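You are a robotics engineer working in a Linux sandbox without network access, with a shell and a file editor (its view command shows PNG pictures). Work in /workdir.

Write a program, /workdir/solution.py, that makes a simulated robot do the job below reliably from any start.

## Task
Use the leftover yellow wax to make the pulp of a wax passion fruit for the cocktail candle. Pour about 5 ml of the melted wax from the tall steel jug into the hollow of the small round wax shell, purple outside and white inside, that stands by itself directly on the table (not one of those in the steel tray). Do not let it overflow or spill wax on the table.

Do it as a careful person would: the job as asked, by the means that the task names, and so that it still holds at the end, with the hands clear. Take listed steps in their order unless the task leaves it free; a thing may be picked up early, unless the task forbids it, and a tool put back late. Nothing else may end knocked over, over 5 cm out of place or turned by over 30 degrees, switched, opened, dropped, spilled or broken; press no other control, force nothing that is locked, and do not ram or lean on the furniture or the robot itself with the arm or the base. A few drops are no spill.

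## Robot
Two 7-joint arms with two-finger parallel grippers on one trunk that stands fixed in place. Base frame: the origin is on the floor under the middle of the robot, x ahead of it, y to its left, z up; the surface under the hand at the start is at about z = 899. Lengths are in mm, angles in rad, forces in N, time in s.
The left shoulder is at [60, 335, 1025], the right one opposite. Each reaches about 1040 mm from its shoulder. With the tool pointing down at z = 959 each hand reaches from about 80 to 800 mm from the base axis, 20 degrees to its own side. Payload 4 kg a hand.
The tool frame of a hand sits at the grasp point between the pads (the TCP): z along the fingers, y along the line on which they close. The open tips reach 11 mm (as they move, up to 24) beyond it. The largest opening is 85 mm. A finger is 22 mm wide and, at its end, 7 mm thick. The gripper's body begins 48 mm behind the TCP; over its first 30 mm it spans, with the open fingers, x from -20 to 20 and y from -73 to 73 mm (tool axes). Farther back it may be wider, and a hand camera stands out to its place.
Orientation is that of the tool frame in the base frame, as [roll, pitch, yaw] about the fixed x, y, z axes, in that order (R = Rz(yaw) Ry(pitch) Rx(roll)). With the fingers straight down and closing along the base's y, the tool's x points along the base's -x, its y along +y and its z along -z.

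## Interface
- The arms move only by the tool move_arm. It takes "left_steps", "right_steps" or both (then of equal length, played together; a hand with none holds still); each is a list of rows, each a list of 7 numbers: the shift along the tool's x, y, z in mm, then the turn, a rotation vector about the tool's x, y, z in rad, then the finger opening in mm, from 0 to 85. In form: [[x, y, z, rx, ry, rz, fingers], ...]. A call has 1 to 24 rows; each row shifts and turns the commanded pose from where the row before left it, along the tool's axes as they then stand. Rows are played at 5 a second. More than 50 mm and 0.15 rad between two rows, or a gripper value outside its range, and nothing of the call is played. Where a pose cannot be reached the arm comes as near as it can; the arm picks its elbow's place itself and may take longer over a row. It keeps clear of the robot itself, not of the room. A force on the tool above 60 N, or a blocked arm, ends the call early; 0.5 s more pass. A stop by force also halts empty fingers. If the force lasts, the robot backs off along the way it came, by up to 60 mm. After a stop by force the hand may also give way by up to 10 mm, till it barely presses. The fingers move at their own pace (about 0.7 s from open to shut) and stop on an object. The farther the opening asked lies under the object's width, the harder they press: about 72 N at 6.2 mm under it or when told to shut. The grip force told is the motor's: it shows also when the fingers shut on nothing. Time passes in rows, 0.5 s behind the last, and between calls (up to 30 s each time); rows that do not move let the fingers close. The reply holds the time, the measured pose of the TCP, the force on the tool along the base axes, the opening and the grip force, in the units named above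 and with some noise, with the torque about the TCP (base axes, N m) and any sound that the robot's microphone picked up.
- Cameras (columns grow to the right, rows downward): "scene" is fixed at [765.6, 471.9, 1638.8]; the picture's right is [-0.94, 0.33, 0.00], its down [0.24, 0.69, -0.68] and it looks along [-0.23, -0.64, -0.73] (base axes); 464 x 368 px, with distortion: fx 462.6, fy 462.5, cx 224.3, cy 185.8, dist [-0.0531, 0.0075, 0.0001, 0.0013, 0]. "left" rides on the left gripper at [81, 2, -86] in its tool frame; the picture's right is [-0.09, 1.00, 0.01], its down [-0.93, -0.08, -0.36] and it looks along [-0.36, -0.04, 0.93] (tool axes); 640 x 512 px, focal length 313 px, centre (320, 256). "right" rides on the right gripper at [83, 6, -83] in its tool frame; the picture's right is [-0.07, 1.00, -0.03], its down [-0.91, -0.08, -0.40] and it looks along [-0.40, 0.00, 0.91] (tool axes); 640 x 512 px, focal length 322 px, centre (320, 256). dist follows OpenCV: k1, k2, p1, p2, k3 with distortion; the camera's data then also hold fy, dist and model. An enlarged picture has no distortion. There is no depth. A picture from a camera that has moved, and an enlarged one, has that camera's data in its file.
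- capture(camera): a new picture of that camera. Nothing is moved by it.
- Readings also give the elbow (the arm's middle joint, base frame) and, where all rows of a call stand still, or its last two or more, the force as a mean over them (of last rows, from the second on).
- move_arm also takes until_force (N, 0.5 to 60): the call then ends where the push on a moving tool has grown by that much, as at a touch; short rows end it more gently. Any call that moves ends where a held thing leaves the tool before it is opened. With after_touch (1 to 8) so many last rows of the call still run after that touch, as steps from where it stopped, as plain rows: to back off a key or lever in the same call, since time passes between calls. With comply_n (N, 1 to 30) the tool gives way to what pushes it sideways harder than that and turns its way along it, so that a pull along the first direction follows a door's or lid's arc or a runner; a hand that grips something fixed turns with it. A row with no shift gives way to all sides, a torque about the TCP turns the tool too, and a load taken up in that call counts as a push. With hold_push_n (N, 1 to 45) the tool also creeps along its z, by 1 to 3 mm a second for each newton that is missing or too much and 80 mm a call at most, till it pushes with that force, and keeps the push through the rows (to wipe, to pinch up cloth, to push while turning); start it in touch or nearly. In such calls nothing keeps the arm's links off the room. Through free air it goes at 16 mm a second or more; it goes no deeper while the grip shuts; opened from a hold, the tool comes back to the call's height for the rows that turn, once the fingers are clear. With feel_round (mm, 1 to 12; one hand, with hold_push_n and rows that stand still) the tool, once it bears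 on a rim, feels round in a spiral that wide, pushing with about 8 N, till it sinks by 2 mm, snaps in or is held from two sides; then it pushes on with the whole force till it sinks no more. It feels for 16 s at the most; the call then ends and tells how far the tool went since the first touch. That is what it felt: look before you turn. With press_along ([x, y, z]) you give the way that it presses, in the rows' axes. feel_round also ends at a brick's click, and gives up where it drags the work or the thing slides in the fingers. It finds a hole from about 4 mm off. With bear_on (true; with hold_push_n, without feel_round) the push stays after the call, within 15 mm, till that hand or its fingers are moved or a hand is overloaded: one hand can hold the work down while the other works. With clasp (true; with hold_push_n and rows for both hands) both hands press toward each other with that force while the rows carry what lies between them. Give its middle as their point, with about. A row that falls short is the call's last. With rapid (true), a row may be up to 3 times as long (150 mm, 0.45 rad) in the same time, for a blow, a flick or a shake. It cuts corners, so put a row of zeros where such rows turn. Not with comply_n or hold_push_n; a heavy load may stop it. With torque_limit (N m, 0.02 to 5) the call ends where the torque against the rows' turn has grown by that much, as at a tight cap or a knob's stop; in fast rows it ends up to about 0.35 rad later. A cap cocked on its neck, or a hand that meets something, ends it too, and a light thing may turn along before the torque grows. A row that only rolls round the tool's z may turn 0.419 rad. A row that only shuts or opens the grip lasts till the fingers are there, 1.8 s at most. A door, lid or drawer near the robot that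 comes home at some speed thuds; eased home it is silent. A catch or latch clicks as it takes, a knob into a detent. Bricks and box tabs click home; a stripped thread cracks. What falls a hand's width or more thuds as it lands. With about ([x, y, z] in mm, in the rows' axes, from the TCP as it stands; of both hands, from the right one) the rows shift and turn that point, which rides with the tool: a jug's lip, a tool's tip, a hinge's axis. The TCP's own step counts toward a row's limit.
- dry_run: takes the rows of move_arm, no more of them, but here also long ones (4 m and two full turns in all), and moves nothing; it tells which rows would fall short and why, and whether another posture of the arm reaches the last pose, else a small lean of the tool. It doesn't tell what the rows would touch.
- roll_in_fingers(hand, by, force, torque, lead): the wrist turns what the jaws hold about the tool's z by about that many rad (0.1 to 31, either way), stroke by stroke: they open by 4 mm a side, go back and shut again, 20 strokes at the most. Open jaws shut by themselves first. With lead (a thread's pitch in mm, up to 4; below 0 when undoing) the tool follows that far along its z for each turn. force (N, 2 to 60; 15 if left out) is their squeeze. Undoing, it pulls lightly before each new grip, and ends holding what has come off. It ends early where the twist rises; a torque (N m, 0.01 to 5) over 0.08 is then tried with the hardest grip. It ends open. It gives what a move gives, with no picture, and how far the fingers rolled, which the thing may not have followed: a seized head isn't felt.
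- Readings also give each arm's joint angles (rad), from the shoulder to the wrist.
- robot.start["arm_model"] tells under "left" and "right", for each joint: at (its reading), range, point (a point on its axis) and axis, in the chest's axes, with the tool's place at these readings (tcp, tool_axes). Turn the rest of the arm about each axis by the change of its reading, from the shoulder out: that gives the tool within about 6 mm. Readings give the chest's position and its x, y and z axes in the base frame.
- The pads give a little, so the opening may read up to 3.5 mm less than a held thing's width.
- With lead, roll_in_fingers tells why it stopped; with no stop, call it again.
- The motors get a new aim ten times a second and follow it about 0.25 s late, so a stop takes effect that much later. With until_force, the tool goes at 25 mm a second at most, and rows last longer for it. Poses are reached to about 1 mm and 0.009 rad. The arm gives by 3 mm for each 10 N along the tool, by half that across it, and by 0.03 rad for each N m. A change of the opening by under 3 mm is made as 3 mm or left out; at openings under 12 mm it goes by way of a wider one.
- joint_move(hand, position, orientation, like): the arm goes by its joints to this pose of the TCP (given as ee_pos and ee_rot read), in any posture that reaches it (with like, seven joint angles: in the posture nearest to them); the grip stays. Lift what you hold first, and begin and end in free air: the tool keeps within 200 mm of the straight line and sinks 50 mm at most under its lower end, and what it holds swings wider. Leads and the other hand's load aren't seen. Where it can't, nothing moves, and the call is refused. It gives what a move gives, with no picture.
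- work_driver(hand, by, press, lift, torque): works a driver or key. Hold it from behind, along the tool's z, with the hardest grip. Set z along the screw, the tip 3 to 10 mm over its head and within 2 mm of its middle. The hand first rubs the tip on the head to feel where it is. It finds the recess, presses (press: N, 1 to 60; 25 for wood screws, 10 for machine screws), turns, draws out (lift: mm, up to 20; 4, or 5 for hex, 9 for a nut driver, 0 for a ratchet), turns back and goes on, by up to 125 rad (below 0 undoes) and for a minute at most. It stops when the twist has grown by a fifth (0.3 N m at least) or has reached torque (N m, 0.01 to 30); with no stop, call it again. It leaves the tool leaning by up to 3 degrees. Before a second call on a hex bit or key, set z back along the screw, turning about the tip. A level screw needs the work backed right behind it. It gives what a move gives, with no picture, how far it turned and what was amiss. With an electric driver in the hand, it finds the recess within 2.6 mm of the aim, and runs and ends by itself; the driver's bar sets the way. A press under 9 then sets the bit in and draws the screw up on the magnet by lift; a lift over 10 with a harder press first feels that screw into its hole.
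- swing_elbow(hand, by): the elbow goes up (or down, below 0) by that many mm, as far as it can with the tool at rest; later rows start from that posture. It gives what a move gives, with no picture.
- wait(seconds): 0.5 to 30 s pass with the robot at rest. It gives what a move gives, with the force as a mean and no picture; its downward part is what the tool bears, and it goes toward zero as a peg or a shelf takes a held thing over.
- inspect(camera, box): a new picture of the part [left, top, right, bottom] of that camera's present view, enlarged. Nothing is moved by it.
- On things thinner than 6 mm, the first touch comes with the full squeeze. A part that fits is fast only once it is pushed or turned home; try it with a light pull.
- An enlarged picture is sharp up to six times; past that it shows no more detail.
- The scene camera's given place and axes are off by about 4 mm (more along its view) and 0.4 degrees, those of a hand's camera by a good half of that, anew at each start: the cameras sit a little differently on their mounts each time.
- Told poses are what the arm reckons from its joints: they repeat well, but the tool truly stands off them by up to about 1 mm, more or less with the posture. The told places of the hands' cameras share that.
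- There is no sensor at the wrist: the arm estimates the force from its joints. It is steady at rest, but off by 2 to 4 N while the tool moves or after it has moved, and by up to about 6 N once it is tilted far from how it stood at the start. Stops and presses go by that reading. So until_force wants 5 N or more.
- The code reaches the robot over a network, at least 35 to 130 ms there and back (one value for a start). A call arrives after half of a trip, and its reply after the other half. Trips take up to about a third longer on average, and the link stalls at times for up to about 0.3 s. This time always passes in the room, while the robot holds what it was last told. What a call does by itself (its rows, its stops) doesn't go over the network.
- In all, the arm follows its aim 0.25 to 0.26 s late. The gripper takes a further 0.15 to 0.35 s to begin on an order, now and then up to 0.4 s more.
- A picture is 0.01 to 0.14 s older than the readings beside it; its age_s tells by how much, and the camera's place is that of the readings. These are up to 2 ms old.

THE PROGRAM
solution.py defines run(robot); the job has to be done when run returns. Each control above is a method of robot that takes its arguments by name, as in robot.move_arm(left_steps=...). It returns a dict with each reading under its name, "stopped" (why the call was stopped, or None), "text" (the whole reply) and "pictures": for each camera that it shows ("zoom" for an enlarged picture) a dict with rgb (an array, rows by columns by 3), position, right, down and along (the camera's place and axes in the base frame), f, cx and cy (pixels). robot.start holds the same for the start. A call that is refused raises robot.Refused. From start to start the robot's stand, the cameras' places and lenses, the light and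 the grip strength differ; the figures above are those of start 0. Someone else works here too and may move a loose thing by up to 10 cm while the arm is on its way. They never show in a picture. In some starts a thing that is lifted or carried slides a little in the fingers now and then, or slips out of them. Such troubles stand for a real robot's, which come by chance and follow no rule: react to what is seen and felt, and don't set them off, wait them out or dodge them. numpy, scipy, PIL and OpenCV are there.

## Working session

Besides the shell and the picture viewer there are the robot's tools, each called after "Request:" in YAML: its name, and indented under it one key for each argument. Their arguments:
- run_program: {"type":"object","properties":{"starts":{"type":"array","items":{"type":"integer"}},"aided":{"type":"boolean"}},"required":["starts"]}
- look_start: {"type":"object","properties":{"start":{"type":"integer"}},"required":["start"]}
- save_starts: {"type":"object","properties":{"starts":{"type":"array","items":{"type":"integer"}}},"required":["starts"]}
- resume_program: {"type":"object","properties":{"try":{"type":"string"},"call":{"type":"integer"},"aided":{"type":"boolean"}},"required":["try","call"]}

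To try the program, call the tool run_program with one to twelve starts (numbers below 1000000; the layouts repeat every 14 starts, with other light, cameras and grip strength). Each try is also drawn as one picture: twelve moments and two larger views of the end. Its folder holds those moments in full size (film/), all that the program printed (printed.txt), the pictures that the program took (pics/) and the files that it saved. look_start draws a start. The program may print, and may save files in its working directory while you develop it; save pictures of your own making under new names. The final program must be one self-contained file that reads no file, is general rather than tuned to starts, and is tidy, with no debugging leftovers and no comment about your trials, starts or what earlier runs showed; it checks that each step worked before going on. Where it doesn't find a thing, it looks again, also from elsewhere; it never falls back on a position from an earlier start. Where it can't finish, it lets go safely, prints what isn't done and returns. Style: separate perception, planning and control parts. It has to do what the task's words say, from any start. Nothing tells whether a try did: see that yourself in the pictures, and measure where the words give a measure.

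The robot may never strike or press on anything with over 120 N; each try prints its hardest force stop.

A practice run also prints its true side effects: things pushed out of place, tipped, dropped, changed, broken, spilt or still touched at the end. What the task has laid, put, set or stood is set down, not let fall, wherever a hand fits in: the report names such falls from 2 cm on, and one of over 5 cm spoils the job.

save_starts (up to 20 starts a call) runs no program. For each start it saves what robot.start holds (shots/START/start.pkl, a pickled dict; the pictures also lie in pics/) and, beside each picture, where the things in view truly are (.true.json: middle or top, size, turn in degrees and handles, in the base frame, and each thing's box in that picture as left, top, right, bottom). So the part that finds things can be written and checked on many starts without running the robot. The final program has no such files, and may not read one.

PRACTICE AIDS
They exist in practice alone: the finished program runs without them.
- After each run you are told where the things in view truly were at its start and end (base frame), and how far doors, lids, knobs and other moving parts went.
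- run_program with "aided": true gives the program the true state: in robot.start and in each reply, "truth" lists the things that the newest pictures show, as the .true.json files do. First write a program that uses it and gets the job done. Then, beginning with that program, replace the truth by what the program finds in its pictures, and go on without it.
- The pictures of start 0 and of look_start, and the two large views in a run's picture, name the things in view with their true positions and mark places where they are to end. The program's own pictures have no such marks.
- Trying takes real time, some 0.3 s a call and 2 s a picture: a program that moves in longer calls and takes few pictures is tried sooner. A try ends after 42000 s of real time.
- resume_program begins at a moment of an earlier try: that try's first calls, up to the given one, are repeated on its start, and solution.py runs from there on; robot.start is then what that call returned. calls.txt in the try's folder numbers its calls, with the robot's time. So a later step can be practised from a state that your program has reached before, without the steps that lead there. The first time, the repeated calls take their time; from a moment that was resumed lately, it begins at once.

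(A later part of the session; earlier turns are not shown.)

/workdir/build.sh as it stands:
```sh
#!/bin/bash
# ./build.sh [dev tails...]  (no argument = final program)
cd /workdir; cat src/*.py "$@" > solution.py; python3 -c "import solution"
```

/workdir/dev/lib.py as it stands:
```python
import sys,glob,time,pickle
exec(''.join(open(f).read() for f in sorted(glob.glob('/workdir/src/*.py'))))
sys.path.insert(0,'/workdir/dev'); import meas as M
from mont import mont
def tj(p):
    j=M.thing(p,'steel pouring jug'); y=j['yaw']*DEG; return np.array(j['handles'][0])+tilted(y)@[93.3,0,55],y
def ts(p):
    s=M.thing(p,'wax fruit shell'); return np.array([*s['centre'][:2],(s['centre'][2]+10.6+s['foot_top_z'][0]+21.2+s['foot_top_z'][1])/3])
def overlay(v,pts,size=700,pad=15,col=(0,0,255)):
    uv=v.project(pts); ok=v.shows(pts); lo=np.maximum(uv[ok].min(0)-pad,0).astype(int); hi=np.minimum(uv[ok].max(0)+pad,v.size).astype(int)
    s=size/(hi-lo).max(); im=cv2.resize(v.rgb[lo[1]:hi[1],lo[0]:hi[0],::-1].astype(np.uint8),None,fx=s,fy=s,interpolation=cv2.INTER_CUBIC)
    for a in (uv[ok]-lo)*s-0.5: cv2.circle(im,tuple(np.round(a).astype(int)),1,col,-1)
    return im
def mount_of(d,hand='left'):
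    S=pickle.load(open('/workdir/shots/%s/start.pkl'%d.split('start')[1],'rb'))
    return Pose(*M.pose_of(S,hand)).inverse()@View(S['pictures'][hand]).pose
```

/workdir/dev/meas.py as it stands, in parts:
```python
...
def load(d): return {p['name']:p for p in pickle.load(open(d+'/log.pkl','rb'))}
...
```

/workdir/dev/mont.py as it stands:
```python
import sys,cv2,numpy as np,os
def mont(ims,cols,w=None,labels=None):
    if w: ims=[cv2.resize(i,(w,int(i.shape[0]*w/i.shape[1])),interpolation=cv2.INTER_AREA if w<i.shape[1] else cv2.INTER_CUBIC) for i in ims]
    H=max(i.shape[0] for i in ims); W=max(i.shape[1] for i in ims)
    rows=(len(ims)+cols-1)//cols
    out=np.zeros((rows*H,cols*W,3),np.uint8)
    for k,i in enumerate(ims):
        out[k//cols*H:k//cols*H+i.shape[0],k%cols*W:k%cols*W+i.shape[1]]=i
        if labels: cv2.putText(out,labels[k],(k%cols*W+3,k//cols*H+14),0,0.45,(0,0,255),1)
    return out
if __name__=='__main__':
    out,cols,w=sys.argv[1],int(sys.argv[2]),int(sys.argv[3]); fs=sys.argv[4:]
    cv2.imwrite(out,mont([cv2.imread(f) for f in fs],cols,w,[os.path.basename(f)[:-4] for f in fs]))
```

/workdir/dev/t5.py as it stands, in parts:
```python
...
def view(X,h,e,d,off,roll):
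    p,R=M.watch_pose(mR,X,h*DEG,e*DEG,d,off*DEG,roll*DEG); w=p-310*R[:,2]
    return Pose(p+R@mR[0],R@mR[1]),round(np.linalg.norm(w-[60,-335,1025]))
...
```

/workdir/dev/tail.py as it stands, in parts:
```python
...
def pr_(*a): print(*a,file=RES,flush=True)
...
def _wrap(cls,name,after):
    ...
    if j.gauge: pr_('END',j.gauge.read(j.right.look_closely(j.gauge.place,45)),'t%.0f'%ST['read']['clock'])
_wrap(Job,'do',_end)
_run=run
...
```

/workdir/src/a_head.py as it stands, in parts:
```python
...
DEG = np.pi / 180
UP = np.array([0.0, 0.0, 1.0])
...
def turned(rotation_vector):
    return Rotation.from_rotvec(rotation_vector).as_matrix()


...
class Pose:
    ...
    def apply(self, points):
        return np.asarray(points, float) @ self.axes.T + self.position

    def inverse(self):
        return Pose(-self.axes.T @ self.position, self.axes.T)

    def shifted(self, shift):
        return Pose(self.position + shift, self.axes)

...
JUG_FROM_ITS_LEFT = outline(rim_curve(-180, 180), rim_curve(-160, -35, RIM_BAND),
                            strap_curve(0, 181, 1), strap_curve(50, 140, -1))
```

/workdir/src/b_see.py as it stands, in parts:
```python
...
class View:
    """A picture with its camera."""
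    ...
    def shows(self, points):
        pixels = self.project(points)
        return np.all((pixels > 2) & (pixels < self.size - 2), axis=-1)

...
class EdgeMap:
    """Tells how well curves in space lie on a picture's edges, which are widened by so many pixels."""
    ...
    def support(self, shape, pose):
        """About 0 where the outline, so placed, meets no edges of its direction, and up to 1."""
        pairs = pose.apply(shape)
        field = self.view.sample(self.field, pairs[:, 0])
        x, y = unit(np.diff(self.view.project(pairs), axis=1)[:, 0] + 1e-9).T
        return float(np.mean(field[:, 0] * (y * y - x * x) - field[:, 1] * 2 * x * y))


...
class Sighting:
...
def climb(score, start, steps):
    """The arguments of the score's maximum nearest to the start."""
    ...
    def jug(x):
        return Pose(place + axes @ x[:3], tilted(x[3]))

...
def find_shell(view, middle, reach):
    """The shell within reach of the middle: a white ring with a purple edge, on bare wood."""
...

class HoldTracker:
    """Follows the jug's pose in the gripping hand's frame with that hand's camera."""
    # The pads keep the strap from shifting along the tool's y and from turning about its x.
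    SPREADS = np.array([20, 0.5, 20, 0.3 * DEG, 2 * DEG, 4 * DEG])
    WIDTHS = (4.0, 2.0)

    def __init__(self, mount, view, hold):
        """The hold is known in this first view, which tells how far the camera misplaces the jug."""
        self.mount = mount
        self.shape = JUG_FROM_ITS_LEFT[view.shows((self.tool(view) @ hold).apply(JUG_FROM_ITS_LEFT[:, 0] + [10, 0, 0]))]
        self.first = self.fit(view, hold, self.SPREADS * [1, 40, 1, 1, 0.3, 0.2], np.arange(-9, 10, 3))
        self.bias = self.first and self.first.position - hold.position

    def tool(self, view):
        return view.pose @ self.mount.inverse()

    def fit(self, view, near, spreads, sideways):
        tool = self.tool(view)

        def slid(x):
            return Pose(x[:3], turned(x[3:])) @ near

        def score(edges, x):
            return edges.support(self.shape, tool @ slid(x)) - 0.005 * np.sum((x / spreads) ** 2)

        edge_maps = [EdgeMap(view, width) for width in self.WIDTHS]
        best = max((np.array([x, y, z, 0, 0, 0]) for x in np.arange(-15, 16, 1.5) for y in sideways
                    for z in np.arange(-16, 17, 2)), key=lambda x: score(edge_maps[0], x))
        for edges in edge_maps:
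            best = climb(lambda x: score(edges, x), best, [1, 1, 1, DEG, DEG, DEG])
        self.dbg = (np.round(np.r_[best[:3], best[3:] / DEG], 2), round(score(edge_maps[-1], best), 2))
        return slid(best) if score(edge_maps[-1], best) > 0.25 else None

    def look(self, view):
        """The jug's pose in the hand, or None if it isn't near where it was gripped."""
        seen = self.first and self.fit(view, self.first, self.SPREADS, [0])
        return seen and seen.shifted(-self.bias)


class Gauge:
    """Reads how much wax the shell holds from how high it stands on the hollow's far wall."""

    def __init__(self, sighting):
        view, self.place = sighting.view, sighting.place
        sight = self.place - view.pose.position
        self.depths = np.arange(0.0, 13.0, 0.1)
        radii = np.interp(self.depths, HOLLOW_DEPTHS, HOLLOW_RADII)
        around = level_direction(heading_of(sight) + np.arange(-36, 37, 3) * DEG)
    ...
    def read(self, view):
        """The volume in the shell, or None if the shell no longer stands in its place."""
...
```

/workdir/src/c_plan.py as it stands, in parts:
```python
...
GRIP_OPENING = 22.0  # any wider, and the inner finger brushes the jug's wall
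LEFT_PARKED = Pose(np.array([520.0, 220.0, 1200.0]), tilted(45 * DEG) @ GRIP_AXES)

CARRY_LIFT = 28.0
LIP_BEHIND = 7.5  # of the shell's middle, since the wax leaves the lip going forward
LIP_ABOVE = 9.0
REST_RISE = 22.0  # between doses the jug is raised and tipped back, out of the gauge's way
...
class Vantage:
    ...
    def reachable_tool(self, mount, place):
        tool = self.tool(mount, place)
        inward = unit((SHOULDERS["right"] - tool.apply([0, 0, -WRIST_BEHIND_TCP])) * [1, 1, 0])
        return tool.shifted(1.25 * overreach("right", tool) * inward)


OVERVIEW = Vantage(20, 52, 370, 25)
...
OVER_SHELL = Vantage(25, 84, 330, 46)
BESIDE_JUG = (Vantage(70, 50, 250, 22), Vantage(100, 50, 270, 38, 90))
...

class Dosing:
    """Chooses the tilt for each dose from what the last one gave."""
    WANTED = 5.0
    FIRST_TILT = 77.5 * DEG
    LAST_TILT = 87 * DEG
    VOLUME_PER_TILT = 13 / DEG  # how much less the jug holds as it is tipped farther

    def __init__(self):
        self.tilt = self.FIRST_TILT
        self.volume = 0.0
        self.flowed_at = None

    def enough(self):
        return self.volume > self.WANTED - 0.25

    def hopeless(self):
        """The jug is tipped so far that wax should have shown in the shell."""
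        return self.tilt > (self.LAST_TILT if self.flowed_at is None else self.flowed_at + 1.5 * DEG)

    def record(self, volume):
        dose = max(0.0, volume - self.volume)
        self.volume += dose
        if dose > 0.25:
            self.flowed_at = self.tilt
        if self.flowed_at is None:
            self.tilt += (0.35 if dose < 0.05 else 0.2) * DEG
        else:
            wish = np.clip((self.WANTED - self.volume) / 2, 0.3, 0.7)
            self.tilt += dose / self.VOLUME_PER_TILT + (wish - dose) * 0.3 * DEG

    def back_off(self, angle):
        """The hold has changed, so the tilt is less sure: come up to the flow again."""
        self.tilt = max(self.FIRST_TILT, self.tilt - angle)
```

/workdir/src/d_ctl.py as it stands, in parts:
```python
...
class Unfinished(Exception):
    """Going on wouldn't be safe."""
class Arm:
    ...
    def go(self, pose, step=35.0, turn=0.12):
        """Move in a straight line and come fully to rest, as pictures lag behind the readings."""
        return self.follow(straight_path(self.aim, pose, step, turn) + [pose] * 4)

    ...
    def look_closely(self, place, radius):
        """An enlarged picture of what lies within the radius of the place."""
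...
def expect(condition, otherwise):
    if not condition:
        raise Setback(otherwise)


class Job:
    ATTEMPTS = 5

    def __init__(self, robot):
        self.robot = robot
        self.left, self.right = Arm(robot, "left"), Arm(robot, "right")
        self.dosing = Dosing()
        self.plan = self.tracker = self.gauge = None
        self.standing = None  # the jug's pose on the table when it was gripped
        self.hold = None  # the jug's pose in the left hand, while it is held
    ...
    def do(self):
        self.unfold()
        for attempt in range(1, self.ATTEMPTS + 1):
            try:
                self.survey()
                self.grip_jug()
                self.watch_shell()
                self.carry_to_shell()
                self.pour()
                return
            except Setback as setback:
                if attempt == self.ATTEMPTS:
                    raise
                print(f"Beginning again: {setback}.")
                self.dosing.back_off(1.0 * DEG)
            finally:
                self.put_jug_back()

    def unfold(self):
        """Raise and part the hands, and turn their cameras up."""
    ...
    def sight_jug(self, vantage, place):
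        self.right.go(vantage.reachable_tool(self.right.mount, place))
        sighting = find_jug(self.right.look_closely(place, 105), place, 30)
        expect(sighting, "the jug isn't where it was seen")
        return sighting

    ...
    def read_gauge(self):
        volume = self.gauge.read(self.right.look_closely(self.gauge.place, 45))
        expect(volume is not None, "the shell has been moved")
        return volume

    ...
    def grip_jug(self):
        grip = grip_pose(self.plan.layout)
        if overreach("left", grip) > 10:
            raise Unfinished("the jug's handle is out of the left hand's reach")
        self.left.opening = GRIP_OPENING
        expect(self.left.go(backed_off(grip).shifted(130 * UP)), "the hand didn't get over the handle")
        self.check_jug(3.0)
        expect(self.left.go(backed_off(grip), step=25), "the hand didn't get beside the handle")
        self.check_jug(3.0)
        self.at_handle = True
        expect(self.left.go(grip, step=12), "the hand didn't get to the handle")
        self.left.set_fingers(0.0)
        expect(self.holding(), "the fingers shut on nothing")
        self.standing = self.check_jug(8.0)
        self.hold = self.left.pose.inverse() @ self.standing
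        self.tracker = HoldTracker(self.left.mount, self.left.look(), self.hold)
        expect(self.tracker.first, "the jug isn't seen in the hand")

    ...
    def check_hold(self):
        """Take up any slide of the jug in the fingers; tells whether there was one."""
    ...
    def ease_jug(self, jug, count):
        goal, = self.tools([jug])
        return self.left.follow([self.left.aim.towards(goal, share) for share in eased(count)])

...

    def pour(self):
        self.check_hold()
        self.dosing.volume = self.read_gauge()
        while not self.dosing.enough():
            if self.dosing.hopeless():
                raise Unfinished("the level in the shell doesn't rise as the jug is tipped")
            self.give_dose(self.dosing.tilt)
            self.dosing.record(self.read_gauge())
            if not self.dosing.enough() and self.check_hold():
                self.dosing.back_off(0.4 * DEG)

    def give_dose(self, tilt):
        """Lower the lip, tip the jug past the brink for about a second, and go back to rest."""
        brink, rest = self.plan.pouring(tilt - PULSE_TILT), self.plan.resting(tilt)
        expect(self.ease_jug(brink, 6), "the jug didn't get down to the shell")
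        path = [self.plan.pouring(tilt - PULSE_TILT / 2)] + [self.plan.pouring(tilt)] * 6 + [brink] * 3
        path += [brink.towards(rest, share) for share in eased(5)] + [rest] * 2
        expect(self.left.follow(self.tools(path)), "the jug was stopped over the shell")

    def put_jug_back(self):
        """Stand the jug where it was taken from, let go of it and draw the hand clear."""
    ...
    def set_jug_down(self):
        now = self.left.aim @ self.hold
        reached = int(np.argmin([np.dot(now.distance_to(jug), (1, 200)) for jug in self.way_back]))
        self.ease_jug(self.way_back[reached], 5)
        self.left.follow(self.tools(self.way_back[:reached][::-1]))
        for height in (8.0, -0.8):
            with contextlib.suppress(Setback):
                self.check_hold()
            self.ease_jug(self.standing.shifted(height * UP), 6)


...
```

View /workdir/view/a.png

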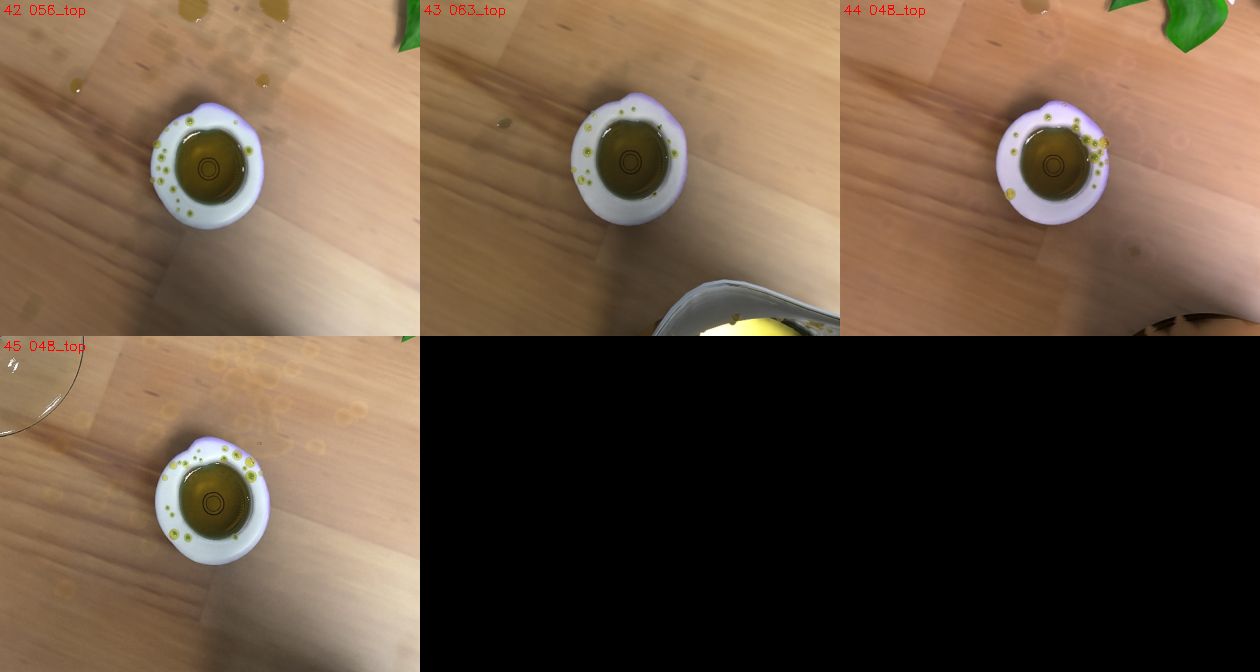

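```bash
cd /workdir
python3 - <<'E'
s=open('src/c_plan.py').read()
s=s.replace("LIP_ABOVE = 9.0","LIP_ABOVE = 8.0").replace("LIP_BEHIND = 7.5","LIP_BEHIND = 7.0")
s=s.replace('''LEFT_PARKED =''','''GRIP_LEEWAY = 9.0  # how far the strap may slide on the pads before the jug is gripped anew
LEFT_PARKED =''')
s=s[:s.index("class Dosing")]+'''class Dosing:
    """Chooses the tilt for each dose from what the last one gave."""
    WANTED = 5.0
    FIRST_TILT = 78.7 * DEG
    LAST_TILT = 87 * DEG
    VOLUME_PER_TILT = 13 / DEG  # how much less the jug holds as it is tipped farther

    def __init__(self):
        self.tilt = self.FIRST_TILT
        self.volume = 0.0
        self.last_tilt = self.LAST_TILT

    @staticmethod
    def excess_tilt(dose):
        """How far past the beginning of the flow the jug has to go to give this dose."""
        return (max(dose, 0.04) / 1.8) ** 0.45 * DEG

    def enough(self):
        return self.volume > self.WANTED - 0.25

    def hopeless(self):
        """The jug is tipped so far that wax should have shown in the shell."""
        return self.tilt > self.last_tilt

    def record(self, volume):
        dose, self.volume = volume - self.volume, volume
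        if dose > 0.25:
            self.last_tilt = self.tilt + 2 * DEG
        wish = np.clip((self.WANTED - volume) / 2, 0.25, 0.7)
        self.tilt += dose / self.VOLUME_PER_TILT + 0.7 * (self.excess_tilt(wish) - self.excess_tilt(dose))

    def back_off(self, angle):
        """The hold has changed, so the tilt is less sure: come up to the flow again."""
        if self.volume:
            self.tilt -= angle
'''
open('src/c_plan.py','w').write(s)

s=open('src/d_ctl.py').read()
s=s.replace("ATTEMPTS = 5","ATTEMPTS = 10")
s=s.replace('''                self.pour()
                return
''','''                self.pour()
                break
''').replace('''            finally:
                self.put_jug_back()
''','''            finally:
                self.put_jug_back()
        self.sight_jug(BESIDE_JUG[-1], self.standing.position)
''').replace("self.dosing.back_off(1.0 * DEG)","pass")
s=s.replace('''                pass
''','')
old=s[s.index("    def pour(self):"):s.index("    def give_dose")]
new='''    def pour(self):
        dosing = self.dosing
        dosing.volume = self.read_gauge()
        self.check_hold()
        doubt = 0.6 * DEG
        while not dosing.enough():
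            if dosing.hopeless():
                raise Unfinished("the level in the shell doesn't rise as the jug is tipped")
            expect(self.tracker.slide(self.hold) < GRIP_LEEWAY, "the jug has slid too far in the fingers")
            dosing.back_off(doubt)
            self.give_dose(dosing.tilt)
            dosing.record(self.read_gauge())
            if dosing.enough():
                self.robot.wait(seconds=1.5)  # for the ripples to die down
                dosing.volume = (self.read_gauge() + self.read_gauge()) / 2
            doubt = 0.3 * DEG if self.check_hold() else 0.0

'''
s=s.replace(old,new)
open('src/d_ctl.py','w').write(s)

s=open('src/b_see.py').read()
old=s[s.index("class HoldTracker"):s.index("class Gauge")]
new='''class HoldTracker:
    """Follows the jug's pose in the gripping hand's frame with that hand's camera."""
    FIRST_SPREADS = np.array([20, 20, 20, 0.3 * DEG, 0.6 * DEG, 0.8 * DEG])
    # The pads keep the strap from shifting along the tool's y and from turning about its x.
    SLIDE_SPREADS = np.array([20, 0.5, 20, 0.3 * DEG, 2 * DEG, 4 * DEG])

    def __init__(self, mount, view, hold):
        """The hold is known in this first view, which so tells how far the camera misplaces the jug."""
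        self.mount, self.first_hold = mount, hold
        with_margin = (self.tool(view) @ hold).apply(JUG_FROM_ITS_LEFT[:, 0] + [10, 0, 0])
        self.shape = JUG_FROM_ITS_LEFT[view.shows(with_margin)]
        self.first_seen = self.fit(view, hold, self.FIRST_SPREADS, np.arange(-9, 10, 3))

    def tool(self, view):
        return view.pose @ self.mount.inverse()

    def fit(self, view, near, spreads, y_shifts):
        tool = self.tool(view)

        def slid(x):
            return Pose(x[:3], turned(x[3:])) @ near

        def score(edges, x):
            return edges.support(self.shape, tool @ slid(x)) - 0.005 * np.sum((x / spreads) ** 2)

        coarse, fine = EdgeMap(view, 4.0), EdgeMap(view, 2.0)
        best = max((np.array([x, y, z, 0, 0, 0]) for x in np.arange(-15, 16, 1.5) for y in y_shifts
                    for z in np.arange(-20, 21, 2.5)), key=lambda x: score(coarse, x))
        for edges in (coarse, fine):
            best = climb(lambda x: score(edges, x), best, [1, 1, 1, DEG, DEG, DEG])
        self.dbg = (np.round(np.r_[best[:3], best[3:] / DEG], 2), round(score(fine, best), 2))
        return slid(best) if score(fine, best) > 0.25 else None

    def look(self, view):
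        """The jug's pose in the hand, or None if it isn't near where it was gripped."""
        seen = self.first_seen and self.fit(view, self.first_seen, self.SLIDE_SPREADS, [0])
        return seen and seen.shifted(self.first_hold.position - self.first_seen.position)

    def slide(self, hold):
        """How far the gripped spot has moved on the jug since the first view."""
        return np.linalg.norm(hold.inverse().position - self.first_hold.inverse().position)


'''
open('src/b_see.py','w').write(s.replace(old,new))
s=open('src/d_ctl.py').read().replace("self.tracker.first,","self.tracker.first_seen,"); open('src/d_ctl.py','w').write(s)
s=open('dev/tail.py').read()
s=s.replace("_wrap(Job,'do',_end)","""_wrap(Job,'pour',lambda j,r:pr_('END %.2f t%.0f'%(j.dosing.volume,ST['read']['clock'])))
def top(j,r):
    j.right.go(OVER_SHELL.reachable_tool(j.right.mount,j.plan.layout.shell)); j.right.look_closely(j.plan.layout.shell,75)
_wrap(Job,'do',top)""")
open('dev/tail.py','w').write(s)
E
cat > dev/t18.py <<'E'
exec(open('/workdir/dev/lib.py').read())
np.set_printoptions(suppress=True,precision=1,linewidth=200)
for d in sorted(glob.glob('runs/01[789]_*')+glob.glob('runs/02[01]_*')):
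    L=M.load(d); out=[]
    W=[p for k,p in L.items() if k[4:]=='sight_shell']; S=ts(W[0])
    ref=[find_shell(View(p),S,20) for p in W]
    for k,p in L.items():
        if k[4:] in('_end','top'):
            f=find_shell(View(p),S,20); r=ref[k[4:]=='_end']
            out+=[k[4:],f and (f.place-r.place)[:2],f and round(f.quality,2),round(r.quality,2)]
            if f and k[4:]=='_end': out+=[round(Gauge(r).read(View(p)),2),round(Gauge(f).read(View(p)),2)]
    print(d[5:],*out)
E
python3 dev/t18.py
```

```text
017_start12 _end [0.8 0. ] 1.88 1.88 6.59 6.78
017_start4 _end [ 0.2 -0.2] 1.88 1.88 6.41 6.53
018_start12 _end [ 0.  -0.2] 1.85 1.88 5.39 5.39
018_start4 _end [0.2 0. ] 1.88 1.88 5.27 5.33
019_start12 _end [0. 0.] 1.86 1.88 3.58 3.53
020_start11 _end [-0.2 -0.2] 1.89 1.88 1.11 1.15
020_start13 _end [0.  0.2] 1.86 1.86 4.75 4.69
020_start7 _end [-0.2  0.2] 1.83 1.83 4.81 4.69
020_start9 _end [-0.5  0.5] 1.86 1.86 5.56 5.39
021_start42 _end [-0.5  0. ] 1.86 1.9 5.09 5.04 top [0.8 0. ] 2.0 2.0
021_start43 _end [ 0.  -0.2] 1.86 1.88 5.04 5.09 top [ 0.5 -0.5] 2.0 2.0
021_start44 _end [0.2 0. ] 1.86 1.9 5.04 5.04 top [ 0.5 -0.5] 1.99 2.0
021_start45 _end [-0.2  0.5] 1.89 1.9 4.86 4.69 top [ 0.  -0.2] 2.0 2.0
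```

```bash
cd /workdir && python3 - <<'E'
s=open('src/c_plan.py').read()
s=s.replace('''        """The hold has changed, so the tilt is less sure: come up to the flow again."""
        if self.volume:
            self.tilt -= angle
''','''        """A changed hold makes the tilt unsure by this angle, which matters more as the shell fills."""
        self.tilt -= angle * self.volume / self.WANTED
''')
open('src/c_plan.py','w').write(s)
s=open('src/d_ctl.py').read()
old=s[s.index("    def pour(self):"):s.index("    def give_dose")]
new='''    def pour(self):
        dosing = self.dosing
        dosing.volume = self.read_gauge()
        dosing.back_off(0.5 * DEG)
        while not dosing.enough():
            if dosing.hopeless():
                raise Unfinished("the level in the shell doesn't rise as the jug is tipped")
            if self.check_hold():
                dosing.back_off(0.35 * DEG)
            expect(self.tracker.slide(self.hold) < GRIP_LEEWAY, "the jug has slid too far in the fingers")
            self.give_dose(dosing.tilt)
            dosing.record(self.read_gauge())
            if dosing.enough():
                self.robot.wait(seconds=1.5)  # for the ripples to die down
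                dosing.volume = (self.read_gauge() + self.read_gauge()) / 2

'''
s=s.replace(old,new)
s=s.replace("self.sight_jug(BESIDE_JUG[-1], self.standing.position)","self.sight_jug(OVERVIEW, self.standing.position)")
s=s.replace("self.ease_jug(self.standing.shifted(height * UP), 6)","self.ease_jug(self.plan.layout.jug.shifted(height * UP), 6)")
s=s.replace('''"the jug isn't where it was seen"''','''"the jug doesn't stand where it should"''')
open('src/d_ctl.py','w').write(s)
E
./build.sh dev/tail.py
```

```text
(no output)
```

Request:
run_program:
  starts: [19,21,27,42,43,44]
  aided: true

```text
start 19: the program ran to its end; ended at 186 s after 102 calls; force stops 0; side effects: none; picture: runs/022_start19/film.png
truly, at the start (base frame, mm): steel pouring jug middle [741.0, -45.0, 973.0], turned 38.0 degrees; wax fruit shell middle [833.0, 37.0, 906.0], turned -75.0 degrees
truly, at the end (base frame, mm): steel pouring jug middle [739.0, -44.0, 973.0], turned 38.0 degrees; wax fruit shell middle [833.0, 37.0, 906.0], turned -75.0 degrees; cardboard wick holder middle [925.0, 173.0, 1062.0], turned -51.0 degrees; cocktail glass candle middle [924.0, 171.0, 998.0], turned -51.0 degrees; silk flower garland middle [971.0, 11.0, 921.0], turned -88.0 degrees; garland stem middle [977.0, 91.0, 925.0], turned to 0.0 degrees (shut 0.0, open 70.0); garland stem middle [985.0, -65.0, 926.0], turned to 0.0 degrees (shut 0.0, open 70.0); garland stem middle [967.0, 175.0, 922.0], turned to 0.4 degrees (shut 0.0, open 70.0); garland stem middle [984.0, -137.0, 921.0], turned to 0.1 degrees (shut 0.0, open 70.0); waxy teaspoon middle [683.0, -198.0, 902.0], turned 28.0 degrees; garland stem middle [975.0, 259.0, 920.0], turned to 0.0 degrees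 (shut 0.0, open 70.0); garland stem middle [988.0, -217.0, 926.0], turned to -0.0 degrees (shut 0.0, open 70.0); garland stem middle [980.0, -284.0, 921.0], turned to 0.6 degrees (shut 0.0, open 70.0); garland stem middle [964.0, 356.0, 924.0], turned to -0.4 degrees (shut 0.0, open 70.0)
truly, parts that move: kitchen scale tare button slides from 0 (shut) to 2 (open) mm: -0 at the start, -0 to -0 on the way, -0 at the end; garland stem turns from 0 (shut) to 70 (open) degrees: 0 at the start, 0 to 0 on the way, 0 at the end; garland stem turns from 0 (shut) to 70 (open) degrees: 0.1 at the start, 0.1 to 0.1 on the way, 0.1 at the end; garland stem turns from 0 (shut) to 70 (open) degrees: 0 at the start, 0 to 0 on the way, 0 at the end; garland stem turns from 0 (shut) to 70 (open) degrees: -0 at the start, -0 to -0 on the way, -0 at the end; garland stem turns from 0 (shut) to 70 (open) degrees: 0.4 at the start, 0.4 to 0.4 on the way, 0.4 at the end; garland stem turns from 0 (shut) to 70 (open) degrees: 0.6 at the start, 0.6 to 0.6 on the way, 0.6 at the end; garland stem turns from 0 (shut) to 70 (open) degrees: 0 at the start, 0 to 0 on the way, 0 at the end
Poured about 5.0 ml of wax into the shell and put the jug back.

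start 21: the program ran to its end; ended at 170 s after 94 calls; force stops 0; side effects: none; picture: runs/022_start21/film.png
truly, at the start (base frame, mm): steel pouring jug middle [675.0, -77.0, 975.0], turned 19.0 degrees; wax fruit shell middle [769.0, -6.0, 908.0], turned -95.0 degrees; waxy teaspoon middle [632.0, -291.0, 905.0], turned -36.0 degrees; kitchen scale tare button middle [514.0, 412.0, 917.0], slid to -0.0 (shut 0.0, open 2.0)
truly, at the end (base frame, mm): steel pouring jug middle [675.0, -76.0, 975.0], turned 19.0 degrees; wax fruit shell middle [769.0, -6.0, 908.0], turned -95.0 degrees; cardboard wick holder middle [813.0, 104.0, 1064.0], turned -135.0 degrees; cocktail glass candle middle [811.0, 105.0, 1001.0], turned -135.0 degrees; silk flower garland middle [906.0, -34.0, 924.0], turned -91.0 degrees; garland stem middle [916.0, 47.0, 927.0], turned to 0.0 degrees (shut 0.0, open 70.0); garland stem middle [917.0, -113.0, 929.0], turned to 0.0 degrees (shut 0.0, open 70.0); garland stem middle [911.0, 134.0, 924.0], turned to 0.5 degrees (shut 0.0, open 70.0); garland stem middle [911.0, -186.0, 924.0], turned to 0.1 degrees (shut 0.0, open 70.0); garland stem middle [911.0, -268.0, 929.0], turned to 0.0 degrees (shut 0.0, open 70.0); garland stem middle [924.0, 219.0, 923.0], turned to 0.0 degrees (shut 0.0, open 70.0); waxy teaspoon middle [632.0, -291.0, 905.0], turned -36.0 degrees; garland stem middle [899.0, -336.0, 924.0], turned to 0.6 degrees (shut 0.0, open 70.0); garland stem middle [918.0, 319.0, 927.0], turned to -0.4 degrees (shut 0.0, open 70.0)
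truly, parts that move: kitchen scale tare button slides from 0 (shut) to 2 (open) mm: -0 at the start, -0 to -0 on the way, -0 at the end; garland stem turns from 0 (shut) to 70 (open) degrees: 0 at the start, 0 to 0 on the way, 0 at the end; garland stem turns from 0 (shut) to 70 (open) degrees: 0.1 at the start, 0.1 to 0.1 on the way, 0.1 at the end; garland stem turns from 0 (shut) to 70 (open) degrees: 0 at the start, 0 to 0 on the way, 0 at the end; garland stem turns from 0 (shut) to 70 (open) degrees: 0 at the start, 0 to 0 on the way, 0 at the end; garland stem turns from 0 (shut) to 70 (open) degrees: 0.5 at the start, 0.5 to 0.5 on the way, 0.5 at the end; garland stem turns from 0 (shut) to 70 (open) degrees: 0.6 at the start, 0.6 to 0.6 on the way, 0.6 at the end; garland stem turns from 0 (shut) to 70 (open) degrees: 0 at the start, 0 to 0 on the way, 0 at the end
Poured about 4.8 ml of wax into the shell and put the jug back.

start 27: the program ran to its end; ended at 186 s after 106 calls; force stops 0; side effects: none; picture: runs/022_start27/film.png
truly, at the start (base frame, mm): steel pouring jug middle [671.0, -44.0, 968.0], turned 56.0 degrees; wax fruit shell middle [754.0, 32.0, 901.0], turned -77.0 degrees; waxy teaspoon middle [552.0, -171.0, 897.0], turned 32.0 degrees; cardboard wick holder middle [841.0, 206.0, 1057.0], turned -141.0 degrees; trivet middle [538.0, -500.0, 899.0], turned -118.0 degrees; cocktail glass candle middle [839.0, 207.0, 993.0], turned -141.0 degrees
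truly, at the end (base frame, mm): steel pouring jug middle [669.0, -44.0, 968.0], turned 56.0 degrees; wax fruit shell middle [754.0, 32.0, 901.0], turned -77.0 degrees; cardboard wick holder middle [841.0, 206.0, 1057.0], turned -141.0 degrees; cocktail glass candle middle [839.0, 207.0, 993.0], turned -141.0 degrees; silk flower garland middle [888.0, 8.0, 916.0], turned -91.0 degrees; garland stem middle [898.0, 88.0, 919.0], turned to 0.0 degrees (shut 0.0, open 70.0); garland stem middle [898.0, -69.0, 921.0], turned to 0.0 degrees (shut 0.0, open 70.0); garland stem middle [893.0, 173.0, 917.0], turned to 0.4 degrees (shut 0.0, open 70.0); garland stem middle [892.0, -141.0, 916.0], turned to 0.1 degrees (shut 0.0, open 70.0); waxy teaspoon middle [552.0, -171.0, 897.0], turned 32.0 degrees; garland stem middle [891.0, -221.0, 921.0], turned to -0.0 degrees (shut 0.0, open 70.0); garland stem middle [907.0, 256.0, 915.0], turned to 0.0 degrees (shut 0.0, open 70.0); garland stem middle [879.0, -288.0, 916.0], turned to 0.6 degrees (shut 0.0, open 70.0)
truly, parts that move: garland stem turns from 0 (shut) to 70 (open) degrees: 0 at the start, 0 to 0 on the way, 0 at the end; garland stem turns from 0 (shut) to 70 (open) degrees: 0.1 at the start, 0.1 to 0.1 on the way, 0.1 at the end; garland stem turns from 0 (shut) to 70 (open) degrees: 0 at the start, 0 to 0 on the way, 0 at the end; garland stem turns from 0 (shut) to 70 (open) degrees: -0 at the start, -0 to -0 on the way, -0 at the end; garland stem turns from 0 (shut) to 70 (open) degrees: 0.4 at the start, 0.4 to 0.4 on the way, 0.4 at the end; garland stem turns from 0 (shut) to 70 (open) degrees: 0.6 at the start, 0.6 to 0.6 on the way, 0.6 at the end; garland stem turns from 0 (shut) to 70 (open) degrees: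 0 at the start, 0 to 0 on the way, 0 at the end; garland stem turns from 0 (shut) to 70 (open) degrees: -0.4 at the start, -0.4 to -0.4 on the way, -0.4 at the end
Poured about 5.0 ml of wax into the shell and put the jug back.

start 42: the program ran to its end; ended at 208 s after 120 calls; force stops 0; side effects: none; picture: runs/022_start42/film.png
truly, at the start (base frame, mm): steel pouring jug middle [689.0, -47.0, 977.0], turned 52.0 degrees; wax fruit shell middle [800.0, 28.0, 910.0], turned -103.0 degrees; waxy teaspoon middle [649.0, -209.0, 905.0], turned 34.0 degrees; cardboard wick holder middle [785.0, 199.0, 1066.0], turned -130.0 degrees; cocktail glass candle middle [782.0, 200.0, 1002.0], turned -130.0 degrees; kitchen scale tare button middle [603.0, 412.0, 918.0], slid to -0.0 (shut 0.0, open 2.0); trivet middle [544.0, -532.0, 909.0], turned -85.0 degrees
truly, at the end (base frame, mm): steel pouring jug middle [687.0, -47.0, 977.0], turned 53.0 degrees; wax fruit shell middle [800.0, 28.0, 910.0], turned -103.0 degrees; cardboard wick holder middle [785.0, 199.0, 1066.0], turned -130.0 degrees; cocktail glass candle middle [782.0, 200.0, 1002.0], turned -130.0 degrees; silk flower garland middle [920.0, -6.0, 925.0], turned -93.0 degrees; garland stem middle [933.0, 75.0, 929.0], turned to 0.0 degrees (shut 0.0, open 70.0); garland stem middle [927.0, -86.0, 931.0], turned to 0.0 degrees (shut 0.0, open 70.0); garland stem middle [930.0, 163.0, 926.0], turned to 0.5 degrees (shut 0.0, open 70.0); garland stem middle [919.0, -159.0, 925.0], turned to 0.2 degrees (shut 0.0, open 70.0); waxy teaspoon middle [649.0, -209.0, 905.0], turned 34.0 degrees; garland stem middle [946.0, 248.0, 924.0], turned to 0.0 degrees (shut 0.0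, open 70.0); garland stem middle [916.0, -241.0, 931.0], turned to 0.0 degrees (shut 0.0, open 70.0); garland stem middle [902.0, -310.0, 925.0], turned to 0.6 degrees (shut 0.0, open 70.0); garland stem middle [944.0, 349.0, 929.0], turned to -0.4 degrees (shut 0.0, open 70.0)
truly, parts that move: kitchen scale tare button slides from 0 (shut) to 2 (open) mm: -0 at the start, -0 to -0 on the way, -0 at the end; garland stem turns from 0 (shut) to 70 (open) degrees: 0 at the start, 0 to 0 on the way, 0 at the end; garland stem turns from 0 (shut) to 70 (open) degrees: 0.2 at the start, 0.2 to 0.2 on the way, 0.2 at the end; garland stem turns from 0 (shut) to 70 (open) degrees: 0 at the start, 0 to 0 on the way, 0 at the end; garland stem turns from 0 (shut) to 70 (open) degrees: 0 at the start, 0 to 0 on the way, 0 at the end; garland stem turns from 0 (shut) to 70 (open) degrees: 0.5 at the start, 0.5 to 0.5 on the way, 0.5 at the end; garland stem turns from 0 (shut) to 70 (open) degrees: 0.6 at the start, 0.6 to 0.6 on the way, 0.6 at the end; garland stem turns from 0 (shut) to 70 (open) degrees: 0 at the start, 0 to 0 on the way, 0 at the end
Poured about 5.4 ml of wax into the shell and put the jug back.

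start 43: the program ran to its end; ended at 204 s after 118 calls; force stops 0; side effects: none; picture: runs/022_start43/film.png
truly, at the start (base frame, mm): steel pouring jug middle [747.0, -44.0, 981.0], turned 44.0 degrees; wax fruit shell middle [846.0, 33.0, 914.0], turned -111.0 degrees; kitchen scale tare button middle [588.0, 404.0, 923.0], slid to -0.0 (shut 0.0, open 2.0)
truly, at the end (base frame, mm): steel pouring jug middle [747.0, -43.0, 981.0], turned 45.0 degrees; wax fruit shell middle [846.0, 33.0, 914.0], turned -111.0 degrees; cardboard wick holder middle [883.0, 260.0, 1070.0], turned -80.0 degrees; silk flower garland middle [982.0, 10.0, 929.0], turned -89.0 degrees; garland stem middle [989.0, 88.0, 932.0], turned to 0.0 degrees (shut 0.0, open 70.0); cocktail glass candle middle [881.0, 259.0, 1006.0], turned -80.0 degrees; garland stem middle [994.0, -66.0, 934.0], turned to -0.0 degrees (shut 0.0, open 70.0); garland stem middle [981.0, 171.0, 929.0], turned to 0.4 degrees (shut 0.0, open 70.0); garland stem middle [991.0, -136.0, 928.0], turned to 0.0 degrees (shut 0.0, open 70.0); waxy teaspoon middle [731.0, -215.0, 910.0], turned 9.0 degrees; garland stem middle [991.0, 253.0, 928.0], turned to 0.0 degrees (shut 0.0, open 70.0); garland stem middle [993.0, -214.0, 934.0], turned to -0.0 degrees (shut 0.0, open 70.0); garland stem middle [983.0, -280.0, 928.0], turned to 0.6 degrees (shut 0.0, open 70.0); kitchen scale middle [640.0, 492.0, 913.0], turned -63.0 degrees; garland stem middle [983.0, 349.0, 932.0], turned to -0.4 degrees (shut 0.0, open 70.0)
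truly, parts that move: kitchen scale tare button slides from 0 (shut) to 2 (open) mm: -0 at the start, -0 to -0 on the way, -0 at the end; garland stem turns from 0 (shut) to 70 (open) degrees: -0 at the start, -0 to -0 on the way, -0 at the end; garland stem turns from 0 (shut) to 70 (open) degrees: 0 at the start, 0 to 0 on the way, 0 at the end; garland stem turns from 0 (shut) to 70 (open) degrees: 0 at the start, 0 to 0 on the way, 0 at the end; garland stem turns from 0 (shut) to 70 (open) degrees: -0 at the start, -0 to -0 on the way, -0 at the end; garland stem turns from 0 (shut) to 70 (open) degrees: 0.4 at the start, 0.4 to 0.4 on the way, 0.4 at the end; garland stem turns from 0 (shut) to 70 (open) degrees: 0.6 at the start, 0.6 to 0.6 on the way, 0.6 at the end; garland stem turns from 0 (shut) to 70 (open) degrees: 0 at the start, 0 to 0 on the way, 0 at the end
Poured about 4.9 ml of wax into the shell and put the jug back.

start 44: the program ran to its end; ended at 254 s after 142 calls; force stops 0; side effects: none; picture: runs/022_start44/film.png
truly, at the start (base frame, mm): steel pouring jug middle [708.0, -60.0, 969.0], turned 22.0 degrees; wax fruit shell middle [808.0, 38.0, 902.0], turned -106.0 degrees; kitchen scale tare button middle [470.0, 513.0, 911.0], slid to -0.0 (shut 0.0, open 2.0); waxy teaspoon middle [593.0, -209.0, 899.0], turned -13.0 degrees; kitchen scale middle [571.0, 499.0, 901.0], turned -131.0 degrees
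truly, at the end (base frame, mm): steel pouring jug middle [708.0, -56.0, 969.0], turned 23.0 degrees; wax fruit shell middle [808.0, 38.0, 902.0], turned -106.0 degrees; garland stem middle [926.0, -15.0, 922.0], turned to -0.0 degrees (shut 0.0, open 70.0); silk flower garland middle [917.0, 60.0, 916.0], turned -92.0 degrees; cardboard wick holder middle [857.0, 257.0, 1058.0], turned -137.0 degrees; garland stem middle [919.0, -85.0, 916.0], turned to 0.0 degrees (shut 0.0, open 70.0); garland stem middle [928.0, 137.0, 920.0], turned to 0.0 degrees (shut 0.0, open 70.0); cocktail glass candle middle [854.0, 258.0, 994.0], turned -137.0 degrees; garland stem middle [918.0, -163.0, 921.0], turned to -0.0 degrees (shut 0.0, open 70.0); garland stem middle [924.0, 219.0, 917.0], turned to 0.3 degrees (shut 0.0, open 70.0); garland stem middle [905.0, -227.0, 916.0], turned to 0.6 degrees (shut 0.0, open 70.0); garland stem middle [938.0, 300.0, 916.0], turned to 0.0 degrees (shut 0.0, open 70.0); waxy teaspoon middle [593.0, -209.0, 899.0], turned -13.0 degrees; kitchen scale middle [571.0, 499.0, 901.0], turned -131.0 degrees; garland stem middle [915.0, -313.0, 923.0], turned to -0.0 degrees (shut 0.0, open 70.0); garland stem middle [934.0, 395.0, 920.0], turned to -0.4 degrees (shut 0.0, open 70.0)
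truly, parts that move: kitchen scale tare button slides from 0 (shut) to 2 (open) mm: -0 at the start, -0 to -0 on the way, -0 at the end; garland stem turns from 0 (shut) to 70 (open) degrees: 0 at the start, 0 to 0 on the way, 0 at the end; garland stem turns from 0 (shut) to 70 (open) degrees: -0 at the start, -0 to -0 on the way, -0 at the end; garland stem turns from 0 (shut) to 70 (open) degrees: -0 at the start, -0 to -0 on the way, -0 at the end; garland stem turns from 0 (shut) to 70 (open) degrees: 0.6 at the start, 0.6 to 0.6 on the way, 0.6 at the end; garland stem turns from 0 (shut) to 70 (open) degrees: 0 at the start, 0 to 0 on the way, 0 at the end; garland stem turns from 0 (shut) to 70 (open) degrees: -0 at the start, -0 to -0 on the way, -0 at the end; garland stem turns from 0 (shut) to 70 (open) degrees: 0.3 at the start, 0.3 to 0.3 on the way, 0.3 at the end
Beginning again: the jug has slid too far in the fingers.
Poured about 4.9 ml of wax into the shell and put the jug back.
```

```bash
cd /workdir && python3 dev/sum.py '_top' runs/022*
```

```text
## runs/022_start19
  P(1) 78.70:0.00
  slide [0.38, 0.01, -0.28, -0.07, -0.04, -0.06]  0.54 
  P(2) 79.03:0.00
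  slide [-0.53, 0.05, -3.85, -0.09, 0.14, 0.18]  0.54 
  P(3) 80.03:0.00
  slide [-0.61, -0.01, -6.44, -0.06, 0.16, 0.25]  0.53 
  P(3) 80.69:0.00 81.02:1.59
  slide [-0.74, -0.03, -8.44, -0.06, 0.17, 0.26]  0.54 
  P(7) 80.83:1.50 81.15:3.16 81.06:4.30 80.92:4.24 81.13:4.98 81.01:4.98 81.01:4.98
  END 4.98 t154
  slide [-1.16, -0.14, -7.97, 0.0, 0.73, -0.31]  0.5 w
## runs/022_start21
  P(14) 80.03:0.00 80.36:0.84 80.38:1.50 80.45:2.59 80.43:3.16 80.51:3.64 80.62:5.15 80.37:4.81 80.37:4.81
  END 4.81 t138
## runs/022_start27
  P(1) 78.70:0.00
  slide [0.23, 0.05, 0.2, -0.01, -0.14, 0.47]  0.53 
  P(6) 80.36:0.00
  slide [0.24, 0.09, 0.49, 0.03, -0.23, 0.97]  0.5 w
  P(10) 81.35:0.00 81.68:1.63 81.60:3.05 81.53:3.26 81.74:4.35 81.59:4.81 81.54:4.92 81.54:4.98
  END 4.95 t153
## runs/022_start42
  P(1) 78.70:0.00
  slide [-1.14, -0.01, 0.36, -0.0, 0.03, 0.45]  0.51 
  P(20) 81.68:0.00 82.01:1.41 81.95:2.44 81.95:2.69 82.13:2.84 82.37:3.64 82.40:4.47 82.27:4.64 82.33:5.39 82.20:5.39 82.20:5.39
  END 5.39 t176
## runs/022_start43
  P(2) 78.70:0.00
  slide [0.36, 0.18, 0.15, 0.01, 0.25, 0.82]  0.51 
  P(18) 82.01:0.00 82.35:1.45 82.28:1.45 82.61:3.32 82.50:4.47 82.31:4.24 82.52:5.04 82.38:4.86 82.38:4.92
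  END 4.89 t173
## runs/022_start44
  slide [-2.09, 0.18, -1.67, -0.0, 0.61, 1.51]  0.47 
  P(1) 78.70:0.00
  slide [-0.81, -0.01, -5.01, -0.01, 0.02, 1.01]  0.51 
  P(7) 80.69:0.00
  slide [-0.98, -0.08, -5.25, -0.04, -0.26, 1.37]  0.49 
  P(2) 81.35:0.00
  slide [-0.9, -0.14, -10.39, -0.13, 0.2, 1.03]  0.48 
  EXC pour Setback('the jug has slid too far in the fingers')
  slide [-1.94, -0.16, -10.01, -0.04, 0.3, 1.49]  0.46 
  slide [-1.56, -0.14, -9.76, -0.09, 0.85, 0.96]  0.45 
  P(1) 81.68:0.00
  slide [-0.03, 0.14, -0.65, -0.02, -0.67, 0.49]  0.48 
  P(7) 81.68:2.59 81.52:2.90 81.68:3.16 81.86:4.02 81.82:4.98 81.65:4.92 81.65:4.92
  END 4.92 t221
```

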